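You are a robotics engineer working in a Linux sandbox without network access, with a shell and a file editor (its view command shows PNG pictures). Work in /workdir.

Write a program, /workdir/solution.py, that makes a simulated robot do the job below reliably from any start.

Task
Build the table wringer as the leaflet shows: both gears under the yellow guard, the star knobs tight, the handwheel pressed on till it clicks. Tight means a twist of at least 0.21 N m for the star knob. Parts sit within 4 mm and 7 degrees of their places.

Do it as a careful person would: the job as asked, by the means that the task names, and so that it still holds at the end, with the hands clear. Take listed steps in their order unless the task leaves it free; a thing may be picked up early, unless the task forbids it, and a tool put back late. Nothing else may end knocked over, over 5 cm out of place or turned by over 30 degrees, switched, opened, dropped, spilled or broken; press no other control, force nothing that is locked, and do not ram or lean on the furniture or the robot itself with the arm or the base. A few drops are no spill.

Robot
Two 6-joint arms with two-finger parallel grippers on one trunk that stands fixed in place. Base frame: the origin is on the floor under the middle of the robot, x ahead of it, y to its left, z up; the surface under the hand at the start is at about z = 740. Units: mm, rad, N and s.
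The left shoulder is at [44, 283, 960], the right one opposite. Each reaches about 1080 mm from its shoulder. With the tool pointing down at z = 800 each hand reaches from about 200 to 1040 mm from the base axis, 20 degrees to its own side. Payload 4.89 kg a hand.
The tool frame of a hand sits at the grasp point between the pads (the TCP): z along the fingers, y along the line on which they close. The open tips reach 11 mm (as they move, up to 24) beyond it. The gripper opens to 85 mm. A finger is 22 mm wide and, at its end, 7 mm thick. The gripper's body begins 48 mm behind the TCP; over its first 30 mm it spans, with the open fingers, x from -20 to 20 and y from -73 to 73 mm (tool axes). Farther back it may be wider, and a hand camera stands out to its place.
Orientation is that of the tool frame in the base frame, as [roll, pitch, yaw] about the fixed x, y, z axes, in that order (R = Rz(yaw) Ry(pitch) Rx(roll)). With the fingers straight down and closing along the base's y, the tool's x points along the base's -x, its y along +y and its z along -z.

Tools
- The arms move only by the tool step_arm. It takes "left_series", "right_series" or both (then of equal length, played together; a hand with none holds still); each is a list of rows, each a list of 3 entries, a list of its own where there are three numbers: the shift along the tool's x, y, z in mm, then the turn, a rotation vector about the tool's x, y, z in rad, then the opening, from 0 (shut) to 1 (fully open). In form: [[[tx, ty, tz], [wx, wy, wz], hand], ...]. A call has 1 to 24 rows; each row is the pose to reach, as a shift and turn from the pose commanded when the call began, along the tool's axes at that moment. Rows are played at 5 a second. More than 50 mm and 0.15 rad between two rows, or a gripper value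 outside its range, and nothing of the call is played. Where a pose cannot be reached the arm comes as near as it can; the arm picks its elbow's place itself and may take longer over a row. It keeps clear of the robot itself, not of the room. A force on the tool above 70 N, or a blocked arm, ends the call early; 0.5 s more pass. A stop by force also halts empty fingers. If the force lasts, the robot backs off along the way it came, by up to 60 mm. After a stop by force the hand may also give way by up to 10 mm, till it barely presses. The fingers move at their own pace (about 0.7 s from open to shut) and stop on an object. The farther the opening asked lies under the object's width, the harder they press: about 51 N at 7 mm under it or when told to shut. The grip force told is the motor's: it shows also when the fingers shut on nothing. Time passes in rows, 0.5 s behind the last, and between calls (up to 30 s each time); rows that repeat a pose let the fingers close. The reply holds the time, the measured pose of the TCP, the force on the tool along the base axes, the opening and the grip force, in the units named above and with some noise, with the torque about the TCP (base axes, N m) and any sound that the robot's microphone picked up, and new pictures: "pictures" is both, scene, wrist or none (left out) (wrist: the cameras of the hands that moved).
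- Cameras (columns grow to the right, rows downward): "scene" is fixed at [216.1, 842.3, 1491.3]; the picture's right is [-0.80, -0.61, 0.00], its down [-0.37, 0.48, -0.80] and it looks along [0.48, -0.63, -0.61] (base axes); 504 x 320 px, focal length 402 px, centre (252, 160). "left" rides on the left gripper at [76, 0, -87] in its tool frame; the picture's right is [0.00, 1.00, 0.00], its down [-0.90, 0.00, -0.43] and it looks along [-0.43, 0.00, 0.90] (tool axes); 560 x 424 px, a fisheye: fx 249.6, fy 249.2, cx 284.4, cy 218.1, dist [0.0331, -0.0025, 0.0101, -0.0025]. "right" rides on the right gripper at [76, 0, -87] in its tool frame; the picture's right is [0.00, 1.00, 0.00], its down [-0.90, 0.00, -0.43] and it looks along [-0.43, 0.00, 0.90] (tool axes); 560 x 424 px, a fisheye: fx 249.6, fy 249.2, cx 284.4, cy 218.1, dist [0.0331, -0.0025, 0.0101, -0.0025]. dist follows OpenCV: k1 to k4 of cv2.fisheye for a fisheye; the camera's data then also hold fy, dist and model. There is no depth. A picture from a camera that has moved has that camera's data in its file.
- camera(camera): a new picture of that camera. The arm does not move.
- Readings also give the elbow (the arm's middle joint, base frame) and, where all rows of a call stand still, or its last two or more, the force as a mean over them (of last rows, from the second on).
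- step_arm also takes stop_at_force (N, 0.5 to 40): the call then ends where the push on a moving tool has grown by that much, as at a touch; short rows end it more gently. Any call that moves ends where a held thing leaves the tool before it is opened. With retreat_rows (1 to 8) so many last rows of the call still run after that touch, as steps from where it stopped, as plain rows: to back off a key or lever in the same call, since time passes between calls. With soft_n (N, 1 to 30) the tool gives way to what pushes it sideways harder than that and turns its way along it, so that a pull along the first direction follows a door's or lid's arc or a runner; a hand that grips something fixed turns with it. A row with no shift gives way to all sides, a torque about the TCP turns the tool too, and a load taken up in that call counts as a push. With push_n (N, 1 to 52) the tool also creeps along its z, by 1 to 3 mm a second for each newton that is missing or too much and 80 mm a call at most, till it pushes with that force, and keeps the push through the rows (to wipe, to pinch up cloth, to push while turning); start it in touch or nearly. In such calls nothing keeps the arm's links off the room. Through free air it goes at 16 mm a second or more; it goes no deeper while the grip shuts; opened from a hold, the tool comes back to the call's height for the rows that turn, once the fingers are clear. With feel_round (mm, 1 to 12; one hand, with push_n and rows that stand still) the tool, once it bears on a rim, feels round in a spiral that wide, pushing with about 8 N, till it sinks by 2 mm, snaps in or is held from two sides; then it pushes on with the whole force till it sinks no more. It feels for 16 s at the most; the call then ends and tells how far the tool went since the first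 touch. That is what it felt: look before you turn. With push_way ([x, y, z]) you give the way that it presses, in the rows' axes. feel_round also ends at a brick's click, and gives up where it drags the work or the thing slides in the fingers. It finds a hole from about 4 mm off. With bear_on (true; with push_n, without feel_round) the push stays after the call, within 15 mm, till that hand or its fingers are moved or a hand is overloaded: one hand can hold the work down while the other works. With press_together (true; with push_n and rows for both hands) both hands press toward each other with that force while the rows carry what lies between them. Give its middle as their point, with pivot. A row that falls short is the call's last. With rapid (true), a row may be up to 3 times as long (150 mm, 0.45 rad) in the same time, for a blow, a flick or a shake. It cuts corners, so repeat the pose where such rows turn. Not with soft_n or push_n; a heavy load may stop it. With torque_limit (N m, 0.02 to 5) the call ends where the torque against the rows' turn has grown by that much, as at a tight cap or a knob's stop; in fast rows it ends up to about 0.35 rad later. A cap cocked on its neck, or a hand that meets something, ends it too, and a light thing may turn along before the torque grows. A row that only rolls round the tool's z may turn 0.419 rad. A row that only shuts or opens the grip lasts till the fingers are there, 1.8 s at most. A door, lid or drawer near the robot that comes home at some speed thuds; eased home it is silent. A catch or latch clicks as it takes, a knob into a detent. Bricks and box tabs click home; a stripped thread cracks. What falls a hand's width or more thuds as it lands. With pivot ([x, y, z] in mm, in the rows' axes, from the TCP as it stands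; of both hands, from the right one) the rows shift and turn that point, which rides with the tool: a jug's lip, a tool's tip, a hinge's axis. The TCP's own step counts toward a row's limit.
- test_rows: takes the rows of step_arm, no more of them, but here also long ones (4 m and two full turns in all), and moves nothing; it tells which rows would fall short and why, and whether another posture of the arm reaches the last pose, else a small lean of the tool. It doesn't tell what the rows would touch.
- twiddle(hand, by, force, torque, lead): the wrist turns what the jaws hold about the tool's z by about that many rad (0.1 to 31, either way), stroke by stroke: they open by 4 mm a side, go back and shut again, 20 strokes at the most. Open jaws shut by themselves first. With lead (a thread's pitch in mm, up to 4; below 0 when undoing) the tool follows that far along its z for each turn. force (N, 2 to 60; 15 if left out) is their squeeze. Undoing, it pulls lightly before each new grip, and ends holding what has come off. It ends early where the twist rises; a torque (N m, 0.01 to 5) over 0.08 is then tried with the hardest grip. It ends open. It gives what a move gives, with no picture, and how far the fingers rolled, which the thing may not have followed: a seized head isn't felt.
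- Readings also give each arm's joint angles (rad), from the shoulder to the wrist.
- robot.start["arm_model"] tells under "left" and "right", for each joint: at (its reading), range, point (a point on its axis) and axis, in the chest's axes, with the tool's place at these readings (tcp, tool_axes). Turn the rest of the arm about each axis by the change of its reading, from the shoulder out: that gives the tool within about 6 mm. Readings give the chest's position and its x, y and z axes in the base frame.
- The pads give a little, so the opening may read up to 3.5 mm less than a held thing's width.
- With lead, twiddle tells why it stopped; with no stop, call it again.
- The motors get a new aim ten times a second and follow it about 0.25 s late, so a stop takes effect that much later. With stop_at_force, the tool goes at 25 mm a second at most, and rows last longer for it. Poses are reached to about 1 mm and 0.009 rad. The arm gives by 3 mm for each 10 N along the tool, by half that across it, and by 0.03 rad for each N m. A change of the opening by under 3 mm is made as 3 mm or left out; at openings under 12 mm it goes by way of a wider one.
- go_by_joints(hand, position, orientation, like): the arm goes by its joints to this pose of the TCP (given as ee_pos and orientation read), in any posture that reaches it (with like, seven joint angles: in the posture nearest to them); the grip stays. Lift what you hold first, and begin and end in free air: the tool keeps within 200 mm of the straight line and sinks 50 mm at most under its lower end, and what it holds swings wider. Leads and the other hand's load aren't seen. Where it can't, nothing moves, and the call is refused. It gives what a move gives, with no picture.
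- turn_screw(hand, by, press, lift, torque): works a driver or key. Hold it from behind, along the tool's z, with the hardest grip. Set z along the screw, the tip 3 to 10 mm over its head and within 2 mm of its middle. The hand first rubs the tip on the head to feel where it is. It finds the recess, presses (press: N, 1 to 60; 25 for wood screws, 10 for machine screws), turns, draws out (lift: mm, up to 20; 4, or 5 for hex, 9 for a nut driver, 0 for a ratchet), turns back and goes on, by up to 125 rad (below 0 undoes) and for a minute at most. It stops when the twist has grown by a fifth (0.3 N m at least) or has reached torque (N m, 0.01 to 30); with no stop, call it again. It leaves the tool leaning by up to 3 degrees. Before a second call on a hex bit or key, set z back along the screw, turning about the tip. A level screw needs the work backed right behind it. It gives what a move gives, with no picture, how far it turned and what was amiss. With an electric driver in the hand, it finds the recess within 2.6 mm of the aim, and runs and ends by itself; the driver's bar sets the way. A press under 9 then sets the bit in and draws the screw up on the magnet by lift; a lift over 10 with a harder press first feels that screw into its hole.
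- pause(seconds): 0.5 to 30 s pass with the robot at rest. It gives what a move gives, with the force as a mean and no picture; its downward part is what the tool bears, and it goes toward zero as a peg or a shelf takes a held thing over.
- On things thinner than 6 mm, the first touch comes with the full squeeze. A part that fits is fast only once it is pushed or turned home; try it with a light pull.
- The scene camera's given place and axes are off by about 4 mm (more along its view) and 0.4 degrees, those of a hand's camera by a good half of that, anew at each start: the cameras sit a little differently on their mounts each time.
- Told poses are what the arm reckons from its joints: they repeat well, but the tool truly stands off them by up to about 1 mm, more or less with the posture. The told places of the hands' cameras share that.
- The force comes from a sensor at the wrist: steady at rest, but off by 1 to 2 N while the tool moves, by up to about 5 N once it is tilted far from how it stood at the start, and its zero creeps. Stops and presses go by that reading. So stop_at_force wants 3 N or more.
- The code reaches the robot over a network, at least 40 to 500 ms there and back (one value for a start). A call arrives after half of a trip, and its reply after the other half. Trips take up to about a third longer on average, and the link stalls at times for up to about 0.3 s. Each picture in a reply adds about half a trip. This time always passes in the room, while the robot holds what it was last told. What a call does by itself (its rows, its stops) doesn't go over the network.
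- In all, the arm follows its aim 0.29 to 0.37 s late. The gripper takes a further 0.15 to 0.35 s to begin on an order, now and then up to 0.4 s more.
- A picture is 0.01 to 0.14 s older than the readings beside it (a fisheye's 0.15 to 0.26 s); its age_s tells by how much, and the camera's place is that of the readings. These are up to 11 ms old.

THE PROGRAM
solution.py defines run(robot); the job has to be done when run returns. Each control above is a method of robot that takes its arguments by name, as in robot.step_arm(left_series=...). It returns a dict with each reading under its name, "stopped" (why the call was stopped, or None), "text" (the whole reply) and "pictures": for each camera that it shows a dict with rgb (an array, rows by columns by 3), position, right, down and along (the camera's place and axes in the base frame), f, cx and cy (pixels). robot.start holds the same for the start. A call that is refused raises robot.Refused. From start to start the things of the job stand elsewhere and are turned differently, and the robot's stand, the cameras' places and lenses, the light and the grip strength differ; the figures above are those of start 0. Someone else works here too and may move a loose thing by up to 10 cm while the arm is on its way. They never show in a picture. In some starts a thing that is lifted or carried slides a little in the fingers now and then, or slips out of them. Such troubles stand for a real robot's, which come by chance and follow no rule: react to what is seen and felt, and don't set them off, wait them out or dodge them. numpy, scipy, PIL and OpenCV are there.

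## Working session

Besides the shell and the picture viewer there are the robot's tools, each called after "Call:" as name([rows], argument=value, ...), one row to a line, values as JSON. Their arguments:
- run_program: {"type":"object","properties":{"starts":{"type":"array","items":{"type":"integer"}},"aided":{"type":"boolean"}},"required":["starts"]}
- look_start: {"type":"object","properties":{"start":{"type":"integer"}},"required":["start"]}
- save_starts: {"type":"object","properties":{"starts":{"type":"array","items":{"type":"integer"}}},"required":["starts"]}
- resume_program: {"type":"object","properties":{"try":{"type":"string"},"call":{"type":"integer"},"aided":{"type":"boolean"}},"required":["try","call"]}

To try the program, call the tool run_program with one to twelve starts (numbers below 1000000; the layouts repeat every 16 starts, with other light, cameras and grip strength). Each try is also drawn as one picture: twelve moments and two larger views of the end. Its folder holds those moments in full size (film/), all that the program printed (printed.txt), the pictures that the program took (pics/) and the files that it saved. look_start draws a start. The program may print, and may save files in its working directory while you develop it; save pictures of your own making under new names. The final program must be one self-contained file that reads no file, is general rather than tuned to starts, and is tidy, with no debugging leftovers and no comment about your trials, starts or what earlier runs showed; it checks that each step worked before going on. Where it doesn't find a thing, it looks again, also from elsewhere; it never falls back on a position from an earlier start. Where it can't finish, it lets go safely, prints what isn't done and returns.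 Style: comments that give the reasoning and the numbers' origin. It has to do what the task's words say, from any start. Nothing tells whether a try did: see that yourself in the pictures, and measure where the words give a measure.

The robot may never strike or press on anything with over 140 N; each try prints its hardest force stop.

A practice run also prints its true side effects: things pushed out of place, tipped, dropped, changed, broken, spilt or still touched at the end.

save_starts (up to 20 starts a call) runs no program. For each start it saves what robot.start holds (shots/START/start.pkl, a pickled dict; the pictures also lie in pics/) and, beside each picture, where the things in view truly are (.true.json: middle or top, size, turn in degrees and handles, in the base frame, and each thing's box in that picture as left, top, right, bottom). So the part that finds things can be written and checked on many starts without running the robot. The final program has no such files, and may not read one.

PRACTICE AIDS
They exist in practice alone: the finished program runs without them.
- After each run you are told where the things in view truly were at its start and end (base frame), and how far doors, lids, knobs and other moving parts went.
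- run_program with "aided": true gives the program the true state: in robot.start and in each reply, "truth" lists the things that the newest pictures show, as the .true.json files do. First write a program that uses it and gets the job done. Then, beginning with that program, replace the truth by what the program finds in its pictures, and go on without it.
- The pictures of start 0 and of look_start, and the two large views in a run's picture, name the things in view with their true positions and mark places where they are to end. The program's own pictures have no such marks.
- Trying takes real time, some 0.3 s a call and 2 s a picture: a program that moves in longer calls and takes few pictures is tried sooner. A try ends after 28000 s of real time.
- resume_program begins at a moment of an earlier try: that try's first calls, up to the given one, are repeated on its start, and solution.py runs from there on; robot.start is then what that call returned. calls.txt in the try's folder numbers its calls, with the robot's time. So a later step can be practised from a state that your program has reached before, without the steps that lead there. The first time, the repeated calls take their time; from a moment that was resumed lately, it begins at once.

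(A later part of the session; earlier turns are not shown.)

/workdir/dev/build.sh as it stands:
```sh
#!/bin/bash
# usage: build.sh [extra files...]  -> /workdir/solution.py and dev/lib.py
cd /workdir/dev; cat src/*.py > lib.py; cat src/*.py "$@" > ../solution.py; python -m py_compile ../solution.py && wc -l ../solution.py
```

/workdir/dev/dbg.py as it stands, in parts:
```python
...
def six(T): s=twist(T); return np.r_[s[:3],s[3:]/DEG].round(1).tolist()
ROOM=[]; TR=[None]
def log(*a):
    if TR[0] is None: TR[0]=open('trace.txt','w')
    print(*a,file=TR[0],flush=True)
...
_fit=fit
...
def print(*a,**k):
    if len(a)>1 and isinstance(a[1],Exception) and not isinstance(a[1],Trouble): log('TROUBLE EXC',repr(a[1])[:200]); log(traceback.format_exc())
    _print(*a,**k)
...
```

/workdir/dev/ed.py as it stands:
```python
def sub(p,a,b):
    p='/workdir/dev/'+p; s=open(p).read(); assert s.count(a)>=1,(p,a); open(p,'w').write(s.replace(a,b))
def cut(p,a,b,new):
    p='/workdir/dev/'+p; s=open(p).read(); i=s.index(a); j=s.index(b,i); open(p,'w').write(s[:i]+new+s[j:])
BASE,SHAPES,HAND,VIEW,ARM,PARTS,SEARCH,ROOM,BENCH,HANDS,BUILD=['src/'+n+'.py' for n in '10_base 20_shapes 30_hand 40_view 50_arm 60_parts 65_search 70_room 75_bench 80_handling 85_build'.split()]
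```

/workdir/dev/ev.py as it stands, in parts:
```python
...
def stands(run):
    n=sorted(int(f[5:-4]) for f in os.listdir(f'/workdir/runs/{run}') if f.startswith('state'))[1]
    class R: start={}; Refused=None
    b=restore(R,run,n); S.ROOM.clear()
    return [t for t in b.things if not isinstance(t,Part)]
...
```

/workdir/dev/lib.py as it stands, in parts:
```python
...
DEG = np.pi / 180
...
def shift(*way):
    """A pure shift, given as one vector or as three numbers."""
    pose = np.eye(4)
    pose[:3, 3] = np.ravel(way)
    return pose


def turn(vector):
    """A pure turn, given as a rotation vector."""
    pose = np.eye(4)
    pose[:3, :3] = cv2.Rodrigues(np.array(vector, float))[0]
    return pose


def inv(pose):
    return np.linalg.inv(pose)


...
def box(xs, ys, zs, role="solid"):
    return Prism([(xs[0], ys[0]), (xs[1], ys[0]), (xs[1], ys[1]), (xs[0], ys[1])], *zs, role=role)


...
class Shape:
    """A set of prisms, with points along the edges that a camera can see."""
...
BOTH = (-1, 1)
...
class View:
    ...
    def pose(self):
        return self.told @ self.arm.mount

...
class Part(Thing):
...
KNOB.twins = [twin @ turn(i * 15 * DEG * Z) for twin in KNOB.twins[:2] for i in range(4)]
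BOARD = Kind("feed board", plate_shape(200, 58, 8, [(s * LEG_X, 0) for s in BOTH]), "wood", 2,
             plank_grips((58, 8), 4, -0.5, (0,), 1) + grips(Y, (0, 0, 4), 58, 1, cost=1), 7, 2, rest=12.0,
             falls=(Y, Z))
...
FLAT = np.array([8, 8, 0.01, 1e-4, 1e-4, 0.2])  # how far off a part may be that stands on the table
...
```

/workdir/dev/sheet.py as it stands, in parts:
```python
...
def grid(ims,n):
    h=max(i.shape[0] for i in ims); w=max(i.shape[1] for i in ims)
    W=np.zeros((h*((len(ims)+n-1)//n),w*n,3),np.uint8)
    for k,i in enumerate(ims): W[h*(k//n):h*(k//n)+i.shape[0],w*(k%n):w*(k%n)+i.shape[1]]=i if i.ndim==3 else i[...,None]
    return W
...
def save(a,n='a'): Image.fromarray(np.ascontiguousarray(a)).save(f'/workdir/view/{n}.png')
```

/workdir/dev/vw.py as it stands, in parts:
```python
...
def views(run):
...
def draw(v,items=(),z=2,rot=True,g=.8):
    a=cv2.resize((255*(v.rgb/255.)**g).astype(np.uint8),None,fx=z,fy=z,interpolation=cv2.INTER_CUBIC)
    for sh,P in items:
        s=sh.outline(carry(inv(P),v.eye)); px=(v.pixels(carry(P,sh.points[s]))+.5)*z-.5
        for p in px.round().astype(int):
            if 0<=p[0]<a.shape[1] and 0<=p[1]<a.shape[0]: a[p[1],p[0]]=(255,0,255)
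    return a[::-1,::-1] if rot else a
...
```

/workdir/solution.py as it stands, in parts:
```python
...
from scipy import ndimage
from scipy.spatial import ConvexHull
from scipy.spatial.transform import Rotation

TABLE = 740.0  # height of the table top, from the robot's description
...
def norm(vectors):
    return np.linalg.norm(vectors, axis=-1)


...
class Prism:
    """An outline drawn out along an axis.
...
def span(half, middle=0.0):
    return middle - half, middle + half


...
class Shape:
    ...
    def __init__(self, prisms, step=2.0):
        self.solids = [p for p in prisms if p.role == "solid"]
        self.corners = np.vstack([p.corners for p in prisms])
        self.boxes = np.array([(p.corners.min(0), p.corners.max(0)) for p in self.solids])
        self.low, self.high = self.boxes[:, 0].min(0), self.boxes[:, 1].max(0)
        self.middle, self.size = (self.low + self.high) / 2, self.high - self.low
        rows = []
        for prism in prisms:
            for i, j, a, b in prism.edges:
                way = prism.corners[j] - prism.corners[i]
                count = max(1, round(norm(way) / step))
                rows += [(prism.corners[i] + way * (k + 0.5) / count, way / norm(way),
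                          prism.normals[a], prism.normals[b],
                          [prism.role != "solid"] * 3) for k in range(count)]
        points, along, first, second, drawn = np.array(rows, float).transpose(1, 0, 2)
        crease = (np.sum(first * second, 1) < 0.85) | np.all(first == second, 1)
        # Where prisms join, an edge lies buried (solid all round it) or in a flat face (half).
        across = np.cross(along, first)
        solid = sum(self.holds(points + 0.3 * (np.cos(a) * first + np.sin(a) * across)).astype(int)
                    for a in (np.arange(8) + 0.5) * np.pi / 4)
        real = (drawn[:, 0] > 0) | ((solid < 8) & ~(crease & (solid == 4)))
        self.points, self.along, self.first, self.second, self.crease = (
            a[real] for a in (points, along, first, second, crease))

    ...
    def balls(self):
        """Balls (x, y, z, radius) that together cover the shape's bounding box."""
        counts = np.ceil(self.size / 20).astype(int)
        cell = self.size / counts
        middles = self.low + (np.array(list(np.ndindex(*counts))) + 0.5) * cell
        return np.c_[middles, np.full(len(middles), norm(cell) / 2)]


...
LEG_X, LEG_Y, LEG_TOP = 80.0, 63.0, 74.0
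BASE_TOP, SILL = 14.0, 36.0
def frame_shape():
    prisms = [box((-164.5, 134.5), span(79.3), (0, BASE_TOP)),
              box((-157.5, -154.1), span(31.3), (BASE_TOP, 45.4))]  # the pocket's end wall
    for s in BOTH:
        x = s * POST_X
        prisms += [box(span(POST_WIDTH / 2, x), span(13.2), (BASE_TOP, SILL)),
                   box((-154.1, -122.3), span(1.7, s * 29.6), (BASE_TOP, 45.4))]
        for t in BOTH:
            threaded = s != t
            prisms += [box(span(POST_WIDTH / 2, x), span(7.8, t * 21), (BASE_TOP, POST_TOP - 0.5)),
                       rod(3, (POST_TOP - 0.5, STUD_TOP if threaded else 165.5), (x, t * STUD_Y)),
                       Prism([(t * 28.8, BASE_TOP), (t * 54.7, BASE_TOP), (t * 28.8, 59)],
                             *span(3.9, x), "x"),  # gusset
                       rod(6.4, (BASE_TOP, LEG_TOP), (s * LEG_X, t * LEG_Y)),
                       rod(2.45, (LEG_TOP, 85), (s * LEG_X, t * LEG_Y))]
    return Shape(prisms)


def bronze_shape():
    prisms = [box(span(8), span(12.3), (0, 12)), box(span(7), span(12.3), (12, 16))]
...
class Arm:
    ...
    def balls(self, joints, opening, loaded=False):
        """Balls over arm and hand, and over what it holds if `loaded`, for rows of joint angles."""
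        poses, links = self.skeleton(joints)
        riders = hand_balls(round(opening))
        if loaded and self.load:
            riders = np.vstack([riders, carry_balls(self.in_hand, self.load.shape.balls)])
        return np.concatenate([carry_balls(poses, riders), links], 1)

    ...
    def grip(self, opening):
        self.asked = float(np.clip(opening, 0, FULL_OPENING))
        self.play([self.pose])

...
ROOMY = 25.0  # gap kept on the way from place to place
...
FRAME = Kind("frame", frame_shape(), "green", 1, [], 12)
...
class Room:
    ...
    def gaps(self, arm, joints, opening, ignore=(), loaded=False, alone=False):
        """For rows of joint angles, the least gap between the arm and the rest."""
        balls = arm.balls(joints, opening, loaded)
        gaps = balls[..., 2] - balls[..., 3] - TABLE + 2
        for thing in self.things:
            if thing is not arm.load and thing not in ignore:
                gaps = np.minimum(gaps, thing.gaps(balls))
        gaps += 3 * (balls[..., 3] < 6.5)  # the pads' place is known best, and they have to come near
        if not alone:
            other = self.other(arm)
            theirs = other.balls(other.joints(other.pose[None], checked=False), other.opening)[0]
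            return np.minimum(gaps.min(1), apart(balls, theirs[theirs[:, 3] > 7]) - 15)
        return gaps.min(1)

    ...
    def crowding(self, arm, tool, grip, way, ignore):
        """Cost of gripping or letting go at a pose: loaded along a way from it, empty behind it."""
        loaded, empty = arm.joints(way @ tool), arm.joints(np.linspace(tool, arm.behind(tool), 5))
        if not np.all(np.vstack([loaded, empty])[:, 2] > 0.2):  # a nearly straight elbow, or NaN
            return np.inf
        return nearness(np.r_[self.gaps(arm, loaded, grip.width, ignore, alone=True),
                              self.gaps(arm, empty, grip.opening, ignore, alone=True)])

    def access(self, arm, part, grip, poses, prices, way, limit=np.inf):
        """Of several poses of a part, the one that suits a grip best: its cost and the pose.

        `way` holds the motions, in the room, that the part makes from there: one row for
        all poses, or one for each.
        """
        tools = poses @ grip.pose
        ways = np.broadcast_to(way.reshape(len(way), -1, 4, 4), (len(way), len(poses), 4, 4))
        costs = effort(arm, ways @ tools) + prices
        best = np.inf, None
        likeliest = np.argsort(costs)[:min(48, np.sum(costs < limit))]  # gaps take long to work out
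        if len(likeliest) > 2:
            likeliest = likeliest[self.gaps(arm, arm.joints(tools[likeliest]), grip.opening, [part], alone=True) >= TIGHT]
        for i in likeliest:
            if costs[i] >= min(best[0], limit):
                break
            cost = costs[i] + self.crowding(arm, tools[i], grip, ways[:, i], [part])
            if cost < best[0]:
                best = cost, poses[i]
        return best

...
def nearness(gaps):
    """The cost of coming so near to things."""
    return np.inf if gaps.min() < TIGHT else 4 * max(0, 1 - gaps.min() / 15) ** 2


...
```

```bash
cd /workdir/dev; pgrep -f ev.py; cut -c1-130 /tmp/ev1.txt | awk '{o=0;m=0; for(i=1;i<=NF;i++){if($i=="old")o=$(i+1); if($i=="merit")m=$(i+1)} if (m-o>0.03||o-m>0.03) print}'; wc -l /tmp/ev1.txt; OMP_NUM_THREADS=1 python -m cProfile -s cumtime mc.py x 1005 1012 | head -42 | cut -c1-130
```

```text
start69 cream roller [639, 641, 644] old 0.28 merit 0.25 found 0.39 [761.  10. 758.] tilt 15 | [ 2.6  6.7 -8. ] 90 46 7s 21s
35 /tmp/ev1.txt
1005 L6 J2 bronze block at [826. 167.] fr [-89. -31.  24.] up [ 0.  0. -1.] near 0 frame FAIL no grip brings a bronze block to its
1012 L11 J7 black block at [920. 132.] fr [-57.  54.  28.] up [ 0.  0. -1.] near 0 frame FAIL no grip brings a black block to its 
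         78741203 function calls (78721963 primitive calls) in 138.991 seconds

   Ordered by: cumulative time

   ncalls  tottime  percall  cumtime  percall filename:lineno(function)
    409/1    0.006    0.000  138.992  138.992 {built-in method builtins.exec}
        1    0.002    0.002  138.992  138.992 mc.py:1(<module>)
        2    0.000    0.000  136.685   68.342 solution.py:2289(insert)
        2    0.000    0.000  136.682   68.341 solution.py:1959(fetch)
       96    0.001    0.000  136.620    1.423 {built-in method builtins.next}
       15    0.001    0.000  136.617    9.108 solution.py:1937(preparations)
    35758    1.087    0.000  121.406    0.003 solution.py:1405(access)
    19725    0.512    0.000  103.076    0.005 solution.py:1397(crowding)
    40186    2.017    0.000   97.039    0.002 solution.py:1323(gaps)
       23    0.323    0.014   83.770    3.642 solution.py:1434(choose)
   772386    7.662    0.000   81.926    0.000 solution.py:785(gaps)
        4    0.004    0.001   76.242   19.061 solution.py:1527(move_aside)
  1545122   27.341    0.000   54.198    0.000 solution.py:802(box_distance)
        7    0.281    0.040   54.109    7.730 solution.py:1465(stopover)
  1696737    1.437    0.000   28.166    0.000 solution.py:80(norm)
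  1696737    7.184    0.000   26.536    0.000 _linalg.py:2623(norm)
  3438038   23.005    0.000   23.005    0.000 {method 'reduce' of 'numpy.ufunc' objects}
    98548    8.060    0.000   21.243    0.000 solution.py:637(joints)
    40186    0.359    0.000   15.798    0.000 solution.py:682(balls)
    40186    3.370    0.000   13.117    0.000 solution.py:662(skeleton)
    36670    0.252    0.000   12.241    0.000 solution.py:1582(effort)
    36938    1.250    0.000   11.497    0.000 solution.py:690(strain)
   774388    0.564    0.000    9.581    0.000 solution.py:43(inv)
   182979    3.011    0.000    9.291    0.000 numeric.py:1556(cross)
   774388    4.041    0.000    8.920    0.000 _linalg.py:557(inv)
   776950    7.797    0.000    7.797    0.000 solution.py:47(carry)
       23    0.323    0.014    6.730    0.293 solution.py:1450(free_spots)
        2    0.027    0.013    5.663    2.831 solution.py:1549(push_out)
   548981    1.598    0.000    5.609    0.000 numeric.py:1482(moveaxis)
66961/64395    0.036    0.000    5.190    0.000 {built-in method builtins.min}
        4    0.000    0.000    5.149    1.287 solution.py:1941(<genexpr>)
   275168    0.643    0.000    4.337    0.000 solution.py:72(on_table)
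    19725    0.157    0.000    3.829    0.000 solution.py:698(behind)
   138742    1.176    0.000    3.651    0.000 solution.py:751(plane_axes)
   140393    2.120    0.000    3.585    0.000 function_base.py:26(linspace)
```

```bash
cd /workdir/dev; cat > e.py <<'E'
from ed import *
sub(BASE,'    return np.linalg.norm(vectors, axis=-1)','    return np.sqrt(np.einsum("...i,...i", vectors, vectors))')
sub(BASE,'from scipy.spatial import ConvexHull\n','from scipy.spatial import ConvexHull\nfrom scipy.spatial.distance import cdist\n')
sub(ROOM,'''        for thing in self.things:
            if thing is not arm.load and thing not in ignore:
                gaps = np.minimum(gaps, thing.gaps(balls))
''','''        things = [thing for thing in self.things if thing is not arm.load and thing not in ignore]
        distances = cdist(np.reshape([thing.middle for thing in things], (-1, 3)), balls[..., :3].reshape(-1, 3))
        for thing, distance in zip(things, distances):
            near = distance.reshape(gaps.shape) < balls[..., 3] + thing.shape.radius + ROOMY
            if near.any():
                gaps[near] = np.minimum(gaps[near], thing.gaps(balls[near]))
''')
sub(ROOM,'the least gap between the arm and the rest."""','the least gap between the arm and the rest; exact up to ROOMY."""')
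sub(SHAPES,'''        rows = []
        for prism in prisms:''','''        self.radius, rows = norm(self.size) / 2, []
        for prism in prisms:''')
sub(ROOM,'''        return nearness(np.r_[self.gaps(arm, loaded, grip.width, ignore, alone=True),
                              self.gaps(arm, empty, grip.opening, ignore, alone=True)])
''','''        cost = nearness(self.gaps(arm, empty, grip.opening, ignore, alone=True))
        return max(cost, nearness(self.gaps(arm, loaded, grip.width, ignore, alone=True)) if cost < np.inf else 0)
''')
sub(ROOM,'if len(likeliest) > 2:','if len(likeliest):')
sub(SHAPES,'''                       Prism([(t * 28.8, BASE_TOP), (t * 54.7, BASE_TOP), (t * 28.8, 59)],
                             *span(3.9, x), "x"),  # gusset
''','')
sub(SHAPES,'''(s * LEG_X, t * LEG_Y))]
    return''','''(s * LEG_X, t * LEG_Y))]
            slope = np.linspace((t * 54.7, BASE_TOP), (t * 28.9, 58.8), 4)  # a gusset, in three layers
            prisms += [Prism([low, high, (t * 28.7, high[1]), (t * 28.7, low[1])], *span(3.9, x), "x")
                       for low, high in zip(slope, slope[1:])]
    return''')
E
python e.py; ./build.sh dbg.py; python - <<'E'
import sys; sys.path[:0]=['/workdir','/tmp']
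import solution as S, sol_ev as O, numpy as np
for M in S,O:
    p=M.FRAME.shape.points; m=(abs(abs(p[:,0])-115)<4.5)&(abs(p[:,1])>29.5)&(abs(p[:,1])<55)&(p[:,2]>15); q=p[m]
    print(len(p),m.sum(),(abs(abs(q[:,1])-(54.7-(q[:,2]-14)*25.9/45))>1).sum())
E
export OMP_NUM_THREADS=1; cat > mc2.sh <<'E'
#!/bin/bash
# mc2.sh first last
export OMP_NUM_THREADS=1; cd /workdir/dev; m=$(( ($1+$2)/2 )); python mc.py $1 $m > /tmp/mca.txt 2>&1 & python mc.py $m $2 > /tmp/mcb.txt 2>&1; wait; cat /tmp/mca.txt /tmp/mcb.txt > /tmp/mc$1.out; grep -v " ok " /tmp/mc$1.out | sed 's/no grip brings.*its pla\S*//' | cut -c1-150; grep -c " ok " /tmp/mc$1.out
E
chmod +x mc2.sh; time ./mc2.sh 1000 1080
```

```text
2738 ../solution.py
6544 200 0
6536 192 0
Traceback (most recent call last):
  File "/workdir/dev/mc.py", line 36, in <module>
    try: b.jobs()[job][1]()
         ~~~~~~~~~~~~~~~~^^
  File "/workdir/solution.py", line 2303, in insert
    move = self.fetch(step.kind, goals, drops / 40, ways)
  File "/workdir/solution.py", line 1968, in fetch
    move = self.choose(parts, goals, prices, way, kind.fitting)
  File "/workdir/solution.py", line 1447, in choose
    taking, start = self.access(arm, part, grip, part.pose @ part.kind.copies @ swing, 0, up, limit)
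                    ~~~~~~~~~~~^^^^^^^^^^^^^^^^^^^^^^^^^^^^^^^^^^^^^^^^^^^^^^^^^^^^^^^^^^^^^^^^^^^^^
  File "/workdir/solution.py", line 1422, in access
    likeliest = likeliest[self.gaps(arm, arm.joints(tools[likeliest]), grip.opening, [part], alone=True) >= TIGHT]
                          ~~~~~~~~~^^^^^^^^^^^^^^^^^^^^^^^^^^^^^^^^^^^^^^^^^^^^^^^^^^^^^^^^^^^^^^^^^^^^^
  File "/workdir/solution.py", line 1332, in gaps
    near = distance.reshape(gaps.shape) < balls[..., 3] + thing.shape.radius + ROOMY
                                                          ^^^^^^^^^^^^^^^^^^
AttributeError: 'Shape' object has no attribute 'radius'
Traceback (most recent call last):
  File "/workdir/dev/mc.py", line 36, in <module>
    try: b.jobs()[job][1]()
         ~~~~~~~~~~~~~~~~^^
  File "/workdir/solution.py", line 2330, in fit_knob
    move = self.fetch(KNOB, seat @ KNOB.copies, 0, way)
  File "/workdir/solution.py", line 1968, in fetch
    move = self.choose(parts, goals, prices, way, kind.fitting)
  File "/workdir/solution.py", line 1447, in choose
    taking, start = self.access(arm, part, grip, part.pose @ part.kind.copies @ swing, 0, up, limit)
                    ~~~~~~~~~~~^^^^^^^^^^^^^^^^^^^^^^^^^^^^^^^^^^^^^^^^^^^^^^^^^^^^^^^^^^^^^^^^^^^^^
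  File "/workdir/solution.py", line 1422, in access
    likeliest = likeliest[self.gaps(arm, arm.joints(tools[likeliest]), grip.opening, [part], alone=True) >= TIGHT]
                          ~~~~~~~~~^^^^^^^^^^^^^^^^^^^^^^^^^^^^^^^^^^^^^^^^^^^^^^^^^^^^^^^^^^^^^^^^^^^^^
  File "/workdir/solution.py", line 1332, in gaps
    near = distance.reshape(gaps.shape) < balls[..., 3] + thing.shape.radius + ROOMY
                                                          ^^^^^^^^^^^^^^^^^^
AttributeError: 'Shape' object has no attribute 'radius'
0
real	0m1.419s
user	0m2.546s
sys	0m0.158s
```

```bash
cd /workdir/dev; cat > t.py <<'E'
from ev import *
from scipy.optimize import minimize
run='040_start67'; V={v.call:v for v in views(run)}; rest=stands(run)[0]; vs=[V[c] for c in(936,938,941,949,951,954)]
def model(w=9.5,L=55.7,h=7.5,H=13.5,r0=13.3,r1=51.7,rw=4,sw=11.5,sh=4,x=69):
    return Shape([box(span(w,s*x),span(L),(0,h)) for s in BOTH]+[box(span(w,s*x),span(rw,t*r),(h,H)) for s in BOTH for t in BOTH for r in(r0,r1)]+[box(span(x-w),span(sw),(0,sh))])
sh=model(); board=Part(BOARD,[P for n,P in V[949].log['things'] if n=='feed board' and P[2,3]<760][0])
R=sorted((S._fit(sh,rest.pose@shift(dx,dy,0)@turn(a*DEG*Z),vs[:3],FLAT,(8,6,4,3)) for dx in(-15,0,15) for dy in(-50,-35,35,50) for a in(-12,0,12)),key=lambda r:-r[1])
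P=R[0][0]; print(six(inv(rest.pose)@P),[round(r[1],2) for r in R[:5]])
p=dict(w=9.5,L=55.7,h=7.5,H=13.5,r0=13.3,r1=51.7,rw=4,sw=11.5,sh=4,x=69)
for it in range(2):
  for k in p:
    c=[(S._fit(model(**{**p,k:p[k]+d}),P,vs[:3],FLAT,(3,2,1.5))[1],p[k]+d) for d in(-1.5,-.7,0,.7,1.5)]; p[k]=round(max(c)[1],1)
  print(p,max(c))
sh=model(**p); P=S._fit(sh,P,vs[:3],FLAT)[0]
save(grid([draw(v,[(sh,P)],2)[200:800,200:1000] for v in vs[:2]],2))
E
python t.py
```

```text
[9.6, -54.2, 0.0, -0.0, 0.0, 12.8] [np.float64(0.31), np.float64(0.27), np.float64(0.24), np.float64(0.21), np.float64(0.2)]
{'w': 8.0, 'L': 56.4, 'h': 8.2, 'H': 13.5, 'r0': 13.3, 'r1': 51.7, 'rw': 5.5, 'sw': 11.5, 'sh': 4, 'x': 69} (np.float64(0.3512091198276082), 69)
{'w': 8.7, 'L': 56.4, 'h': 8.9, 'H': 13.5, 'r0': 13.3, 'r1': 51.7, 'rw': 5.5, 'sw': 11.5, 'sh': 4.7, 'x': 69} (np.float64(0.3650321765845826), 69)
```

View /workdir/view/a.png

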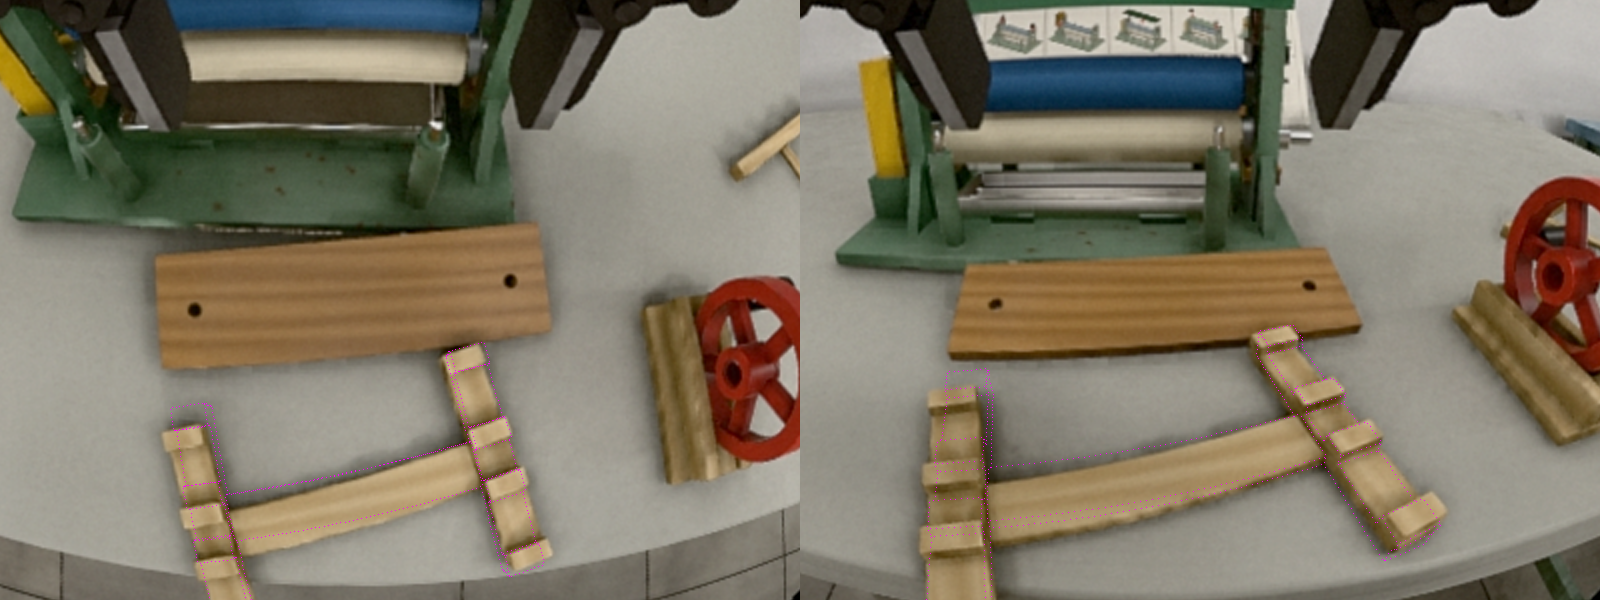

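```bash
cd /workdir/dev; sed -i 's/for dx in(-15,0,15) for dy in(-50,-35,35,50) for a in(-12,0,12)/for dx in(5,10) for dy in(-62,-56) for a in(16,19,22)/' t.py; python t.py
```

```text
[9.4, -60.7, 0.0, 0.0, -0.0, 18.1] [np.float64(0.54), np.float64(0.54), np.float64(0.53), np.float64(0.53), np.float64(0.53)]
{'w': 10.2, 'L': 55.7, 'h': 7.5, 'H': 13.5, 'r0': 13.3, 'r1': 51.0, 'rw': 4.7, 'sw': 11.5, 'sh': 5.5, 'x': 69.7} (np.float64(0.7130111883963646), 69.7)
{'w': 9.5, 'L': 55.7, 'h': 8.2, 'H': 14.2, 'r0': 13.3, 'r1': 51.0, 'rw': 4.7, 'sw': 11.5, 'sh': 5.5, 'x': 69.7} (np.float64(0.7918299703692593), 69.7)
```

View /workdir/view/a.png

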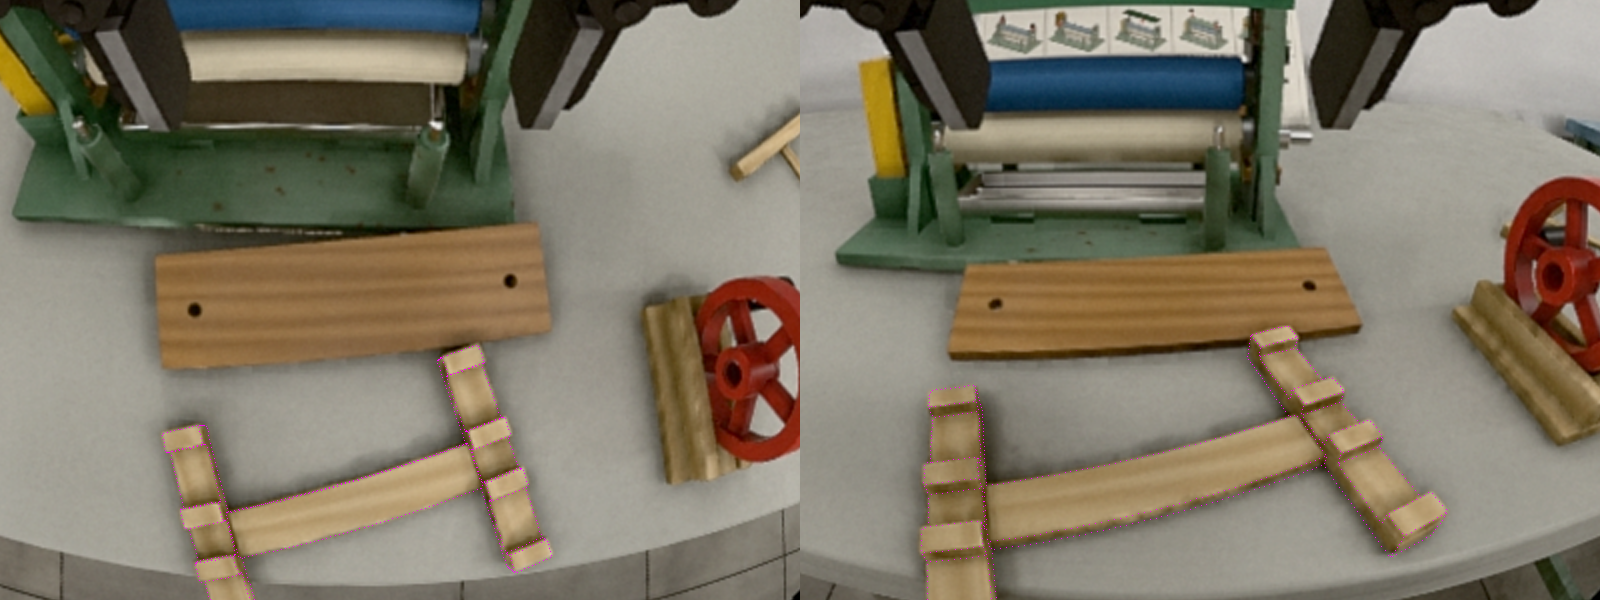

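```bash
cd /workdir/dev; wc -l src/*.py; cat src/10_base.py src/20_shapes.py
```

```text
   103 src/10_base.py
   224 src/20_shapes.py
    43 src/30_hand.py
   229 src/40_view.py
   158 src/50_arm.py
   224 src/60_parts.py
   310 src/65_search.py
   321 src/70_room.py
   233 src/75_bench.py
   163 src/80_handling.py
   610 src/85_build.py
  2618 total
"""Builds the table wringer in the order of its leaflet.

Every part has a small solid model.  The hand cameras find a part by its colour
and then fit the model's edges to the picture; the same models keep the arms
clear of things when grips and paths are chosen.  Lengths are mm, angles rad,
poses 4 x 4 matrices in the base frame.
"""
import collections
import functools
import itertools

import cv2
import numpy as np
from scipy import ndimage
from scipy.spatial import ConvexHull
from scipy.spatial.distance import cdist
from scipy.spatial.transform import Rotation

TABLE = 740.0  # height of the table top, from the robot's description
X, Y, Z = np.eye(3)
DEG = np.pi / 180


class Trouble(Exception):
    """A step did not work; it may be tried again."""


# ---------------------------------------------------------------- poses

def shift(*way):
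    """A pure shift, given as one vector or as three numbers."""
    pose = np.eye(4)
    pose[:3, 3] = np.ravel(way)
    return pose


def turn(vector):
    """A pure turn, given as a rotation vector."""
    pose = np.eye(4)
    pose[:3, :3] = cv2.Rodrigues(np.array(vector, float))[0]
    return pose


def inv(pose):
    return np.linalg.inv(pose)


def carry(pose, points):
    """Points given in the frame of a pose, in the frame round it."""
    return points @ pose[:3, :3].T + pose[:3, 3]


def carry_balls(poses, balls):
    """Balls (x, y, z, radius) that ride with a pose, or with each of several."""
    middles = balls[:, :3] @ np.swapaxes(poses[..., :3, :3], -1, -2) + poses[..., None, :3, 3]
    return np.concatenate([middles, np.broadcast_to(balls[:, 3:], (*middles.shape[:-1], 1))], -1)


def twist(pose):
    """A pose as six numbers: its shift and its rotation vector."""
    return np.r_[pose[:3, 3], Rotation.from_matrix(pose[:3, :3]).as_rotvec()]


def untwist(six):
    return shift(six[:3]) @ turn(six[3:])


def about(point, pose):
    """The motion `pose`, with its turn taken about a point."""
    return shift(point) @ pose @ shift(-np.asarray(point))


def on_table(x, y, yaw, height=0.0):
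    return shift(x, y, TABLE + height) @ turn(yaw * Z)


def yaw_of(pose):
    return np.arctan2(pose[1, 0], pose[0, 0])


def norm(vectors):
    return np.sqrt(np.einsum("...i,...i", vectors, vectors))


def unit(vector):
    return np.asarray(vector) / norm(vector)


def tilt(start, end):
    """The least turn that takes one direction into another."""
    axis = np.cross(start, end)
    return turn(np.arctan2(norm(axis), np.dot(start, end)) * (unit(axis) if norm(axis) > 1e-9 else X))


def between(start, end, step=20.0, angle=0.1, count=None):
    """Poses along the straight way from one pose to another, the first left out."""
    way = twist(inv(start) @ end)
    count = count or int(max(1, np.ceil(norm(way[:3]) / step), np.ceil(norm(way[3:]) / angle)))
    return np.array([start @ untwist(way * (i + 1) / count) for i in range(count)])


DOWN = turn(np.pi * Y)  # the tool pointing down, its camera toward the robot


# ---------------------------------------------------------------- solid models

class Prism:
    """An outline drawn out along an axis.

    A solid one must be convex; it hides what lies behind it and is an obstacle.
    The others only add lines to look for: all edges ("lines") or those of one
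    end ("low", "high"), as for the mouth of a hole.
    """

    colour = None  # unless it differs from the rest of its part

    def __init__(self, outline, low, high, axis="z", role="solid"):
        outline = np.array(outline, float)
        after = np.roll(outline, -1, 0)
        if np.sum(outline[:, 0] * after[:, 1] - outline[:, 1] * after[:, 0]) < 0:
            outline = outline[::-1]
        n = len(outline)
        corners = np.vstack([np.c_[outline, np.full(n, end)] for end in (low, high)])
        sides = np.roll(outline, -1, 0) - outline
        normals = np.c_[sides[:, 1], -sides[:, 0], np.zeros(n)] / norm(sides)[:, None]
        self.offsets = np.r_[np.sum(normals * corners[:n], 1), -low, high]
        order = [0, 1, 2] if axis == "z" else [2, 0, 1]
        self.corners = corners[:, order]
        self.normals = np.vstack([normals, -Z, Z])[:, order]
        self.role = role
        self.edges = []  # two corners and the two faces that meet there
        for i in range(n):
            j = (i + 1) % n
            if role == "low":
                self.edges.append((i, j, n, n))
            elif role == "high":
                self.edges.append((n + i, n + j, n + 1, n + 1))
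            else:
                self.edges += [(i, j, i, n), (n + i, n + j, i, n + 1), (j, n + j, i, j)]

    def painted(self, colour):
        self.colour = colour
        return self

    def unseen(self):
        """Without edges: it only stands in the way."""
        self.edges = []
        return self


def box(xs, ys, zs, role="solid"):
    return Prism([(xs[0], ys[0]), (xs[1], ys[0]), (xs[1], ys[1]), (xs[0], ys[1])], *zs, role=role)


def span(half, middle=0.0):
    return middle - half, middle + half


def rod(radius, ends, at=(0, 0), axis="z", role="solid"):
    n = 16 if radius < 7 else 32
    angles = np.arange(n) * 2 * np.pi / n
    return Prism(np.c_[np.cos(angles), np.sin(angles)] * radius + at, *ends, axis, role)


class Shape:
    """A set of prisms, with points along the edges that a camera can see."""

    def __init__(self, prisms, step=2.0):
        self.solids = [p for p in prisms if p.role == "solid"]
        self.corners = np.vstack([p.corners for p in prisms])
        self.boxes = np.array([(p.corners.min(0), p.corners.max(0)) for p in self.solids])
        self.low, self.high = self.boxes[:, 0].min(0), self.boxes[:, 1].max(0)
        self.middle, self.size = (self.low + self.high) / 2, self.high - self.low
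        self.radius, rows = norm(self.size) / 2, []
        for prism in prisms:
            for i, j, a, b in prism.edges:
                way = prism.corners[j] - prism.corners[i]
                count = max(1, round(norm(way) / step))
                rows += [(prism.corners[i] + way * (k + 0.5) / count, way / norm(way),
                          prism.normals[a], prism.normals[b],
                          [prism.role != "solid"] * 3) for k in range(count)]
        points, along, first, second, drawn = np.array(rows, float).transpose(1, 0, 2)
        crease = (np.sum(first * second, 1) < 0.85) | np.all(first == second, 1)
        # Where prisms join, an edge lies buried (solid all round it) or in a flat face (half).
        across = np.cross(along, first)
        solid = sum(self.holds(points + 0.3 * (np.cos(a) * first + np.sin(a) * across)).astype(int)
                    for a in (np.arange(8) + 0.5) * np.pi / 4)
        real = (drawn[:, 0] > 0) | ((solid < 8) & ~(crease & (solid == 4)))
        self.points, self.along, self.first, self.second, self.crease = (
            a[real] for a in (points, along, first, second, crease))

    def underside(self, pose):
        """The height of its lowest point."""
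        return carry(pose, self.corners)[:, 2].min()

    def holds(self, points):
        return np.any([np.all(points @ p.normals.T < p.offsets, 1) for p in self.solids], 0)

    def hides(self, points, eye):
        """Which of the sight lines from the eye to the points pass through a solid."""
        hidden = np.zeros(len(points), bool)
        for prism in self.solids:
            inner = prism.offsets - 0.15  # so that a solid does not hide its own surface
            a, b = points @ prism.normals.T - inner, prism.normals @ eye - inner
            cut = a / np.where(a == b, 1e-9, a - b)
            enters = np.where((a > 0) & (b <= 0), cut, 0).max(1)
            leaves = np.where((a <= 0) & (b > 0), cut, 1).min(1)
            hidden |= ~np.any((a > 0) & (b > 0), 1) & (enters < leaves)
        return hidden

    def outline(self, eye):
        """Indices of the edge points seen from the eye: creases and the rims of round faces."""
        sight = eye - self.points
        a, b = np.sum(sight * self.first, 1) > 0, np.sum(sight * self.second, 1) > 0
        seen = np.flatnonzero(np.where(self.crease, a | b, a != b))
        return seen[~self.hides(self.points[seen], eye)]

    def balls(self):
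        """Balls (x, y, z, radius) that together cover the shape's bounding box."""
        counts = np.ceil(self.size / 20).astype(int)
        cell = self.size / counts
        middles = self.low + (np.array(list(np.ndindex(*counts))) + 0.5) * cell
        return np.c_[middles, np.full(len(middles), norm(cell) / 2)]


# The sizes below were measured on the parts by fitting such models to close pictures.
# The frame's origin is on the table midway between the posts; +x is the handwheel's end.
BOTH = (-1, 1)
POST_X, POST_WIDTH, POST_TOP = 115.0, 13.6, 150.0
STUD_Y, STUD_TOP = 21.4, 175.0
LEG_X, LEG_Y, LEG_TOP = 80.0, 63.0, 74.0
BASE_TOP, SILL = 14.0, 36.0


def frame_shape():
    prisms = [box((-164.5, 134.5), span(79.3), (0, BASE_TOP)),
              box((-157.5, -154.1), span(31.3), (BASE_TOP, 45.4))]  # the pocket's end wall
    for s in BOTH:
        x = s * POST_X
        prisms += [box(span(POST_WIDTH / 2, x), span(13.2), (BASE_TOP, SILL)),
                   box((-154.1, -122.3), span(1.7, s * 29.6), (BASE_TOP, 45.4))]
        for t in BOTH:
            threaded = s != t
            prisms += [box(span(POST_WIDTH / 2, x), span(7.8, t * 21), (BASE_TOP, POST_TOP - 0.5)),
                       rod(3, (POST_TOP - 0.5, STUD_TOP if threaded else 165.5), (x, t * STUD_Y)),
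                       rod(6.4, (BASE_TOP, LEG_TOP), (s * LEG_X, t * LEG_Y)),
                       rod(2.45, (LEG_TOP, 85), (s * LEG_X, t * LEG_Y))]
            slope = np.linspace((t * 54.7, BASE_TOP), (t * 28.9, 58.8), 4)  # a gusset, in three layers
            prisms += [Prism([low, high, (t * 28.7, high[1]), (t * 28.7, low[1])], *span(3.9, x), "x")
                       for low, high in zip(slope, slope[1:])]
    return Shape(prisms)


def bronze_shape():
    prisms = [box(span(8), span(12.3), (0, 12)), box(span(7), span(12.3), (12, 16))]
    for s in BOTH:
        prisms += [box(span(2, s * 10), span(17.7), (0, 12)),
                   Prism([(s * 12.3, 16), (s * 6, 16), (s * 12.3, 20)], *span(7), "x")]
    return Shape(prisms, 1.0)


def black_shape():
    prisms = [box(span(8), span(12.4), (6, 19)), rod(3.9, (19, 28.5))]
    for s in BOTH:
        prisms += [box(span(2, s * 10), span(17.7), (8, 19)),
                   Prism([(s * 12.4, 6), (s * 6, 6), (s * 12.4, 0)], *span(7), "x")]
    return Shape(prisms, 1.0)


def spring_shape():
    """The round wire takes the corners off its outline; an unseen core gives the true length."""
    return Shape([rod(0.5, (0, 19.6)).unseen(), rod(8.2, (0.8, 18.8))]
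                 + [rod(4.4, (0.8, 18.8), role=end) for end in ("low", "high")], 1.0)


def knob_shape():
    """Six lobes over a boss.  A core and three bars, each from lobe to lobe, fill the outline."""
    angles = np.arange(48) * np.pi / 24
    star = np.c_[np.cos(angles), np.sin(angles)] * (15.3 + 1.6 * np.cos(6 * angles))[:, None]
    bars = [Prism(0.98 * star[np.r_[-2:3, 22:27] + first], 6.6, 18.6).unseen() for first in (0, 8, 16)]
    return Shape([Prism(star, 6.5, 18.7, role="lines"), rod(13.5, (6.5, 18.6)).unseen(), *bars,
                  rod(7.5, (0, 6.5)), rod(3.2, (0, 18.7), role="high")], 1.0)


def roller_shape(shaft):
    """Along x, about its axis: body, collars, journals, neck, the wheel's shaft, and the gear."""
    steps = [(14.3, span(107.3)), (12.4, span(122)), (4.5, (-133.5, -122))]
    steps += [(7.5, (122, 133)), (4.3, (133, 150))] * shaft
    return Shape([rod(18, span(100), axis="x"), rod(17.4, (-145, -133.5), axis="x").painted("bronze")]
                 + [rod(radius, ends, axis="x").painted("steel") for radius, ends in steps])


def guard_shape():
    """Open below and toward +x."""
    return Shape([box((-12, -10), span(26), (0, 87)), box(span(12), span(26), (87, 89))]
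                 + [box((-10, 12), span(1, s * 25), (0, 87)) for s in BOTH])


def pan_shape():
    return Shape([box(span(95), span(28), (0, 1.5))]
                 + [box(span(95), span(0.75, s * 27.25), (1.5, 16)) for s in BOTH]
                 + [box(span(0.75, s * 94.25), span(26.5), (1.5, 16)) for s in BOTH])


def plate_shape(length, width, height, holes):
    return Shape([box(span(length / 2), span(width / 2), (0, height))]
                 + [rod(3.5, (0, height), at, role=end) for at in holes for end in ("low", "high")])


def wheel_shape():
    """About its axis x; the hub stands out toward -x, the handle toward +x."""
    return Shape([rod(44, span(6.6), axis="x").unseen(), rod(44.4, span(6.7), axis="x", role="lines"),
                  rod(12.5, (-14.9, 6.4), axis="x"), rod(5.8, (-14.9, 6.4), axis="x", role="low"),
                  rod(6.5, (6.6, 41), (36, -2), axis="x").painted("black")]
                 + [rod(35, span(6.7), axis="x", role=end) for end in ("low", "high")])


PAN_FLOOR = Shape([box(span(95), span(28), (0, 1)).unseen(), box(span(93), span(26), (0, 2), "high")])

# The stands: two ribbed rails under the rollers, two battens under the boards, a grooved block.
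ROLLER_REST = Shape([box(span(9.5, s * 69), span(55.7), (0, 13.5)) for s in BOTH]
                    + [box(span(59.5), span(11.5), (0, 4))])
BOARD_REST = Shape([box(span(7, s * 62), span(80), (0, 12)) for s in BOTH]
                   + [box(span(55), span(6), (0, 8))])
WHEEL_REST = Shape([box(span(28), span(50), (0, 24))])
```

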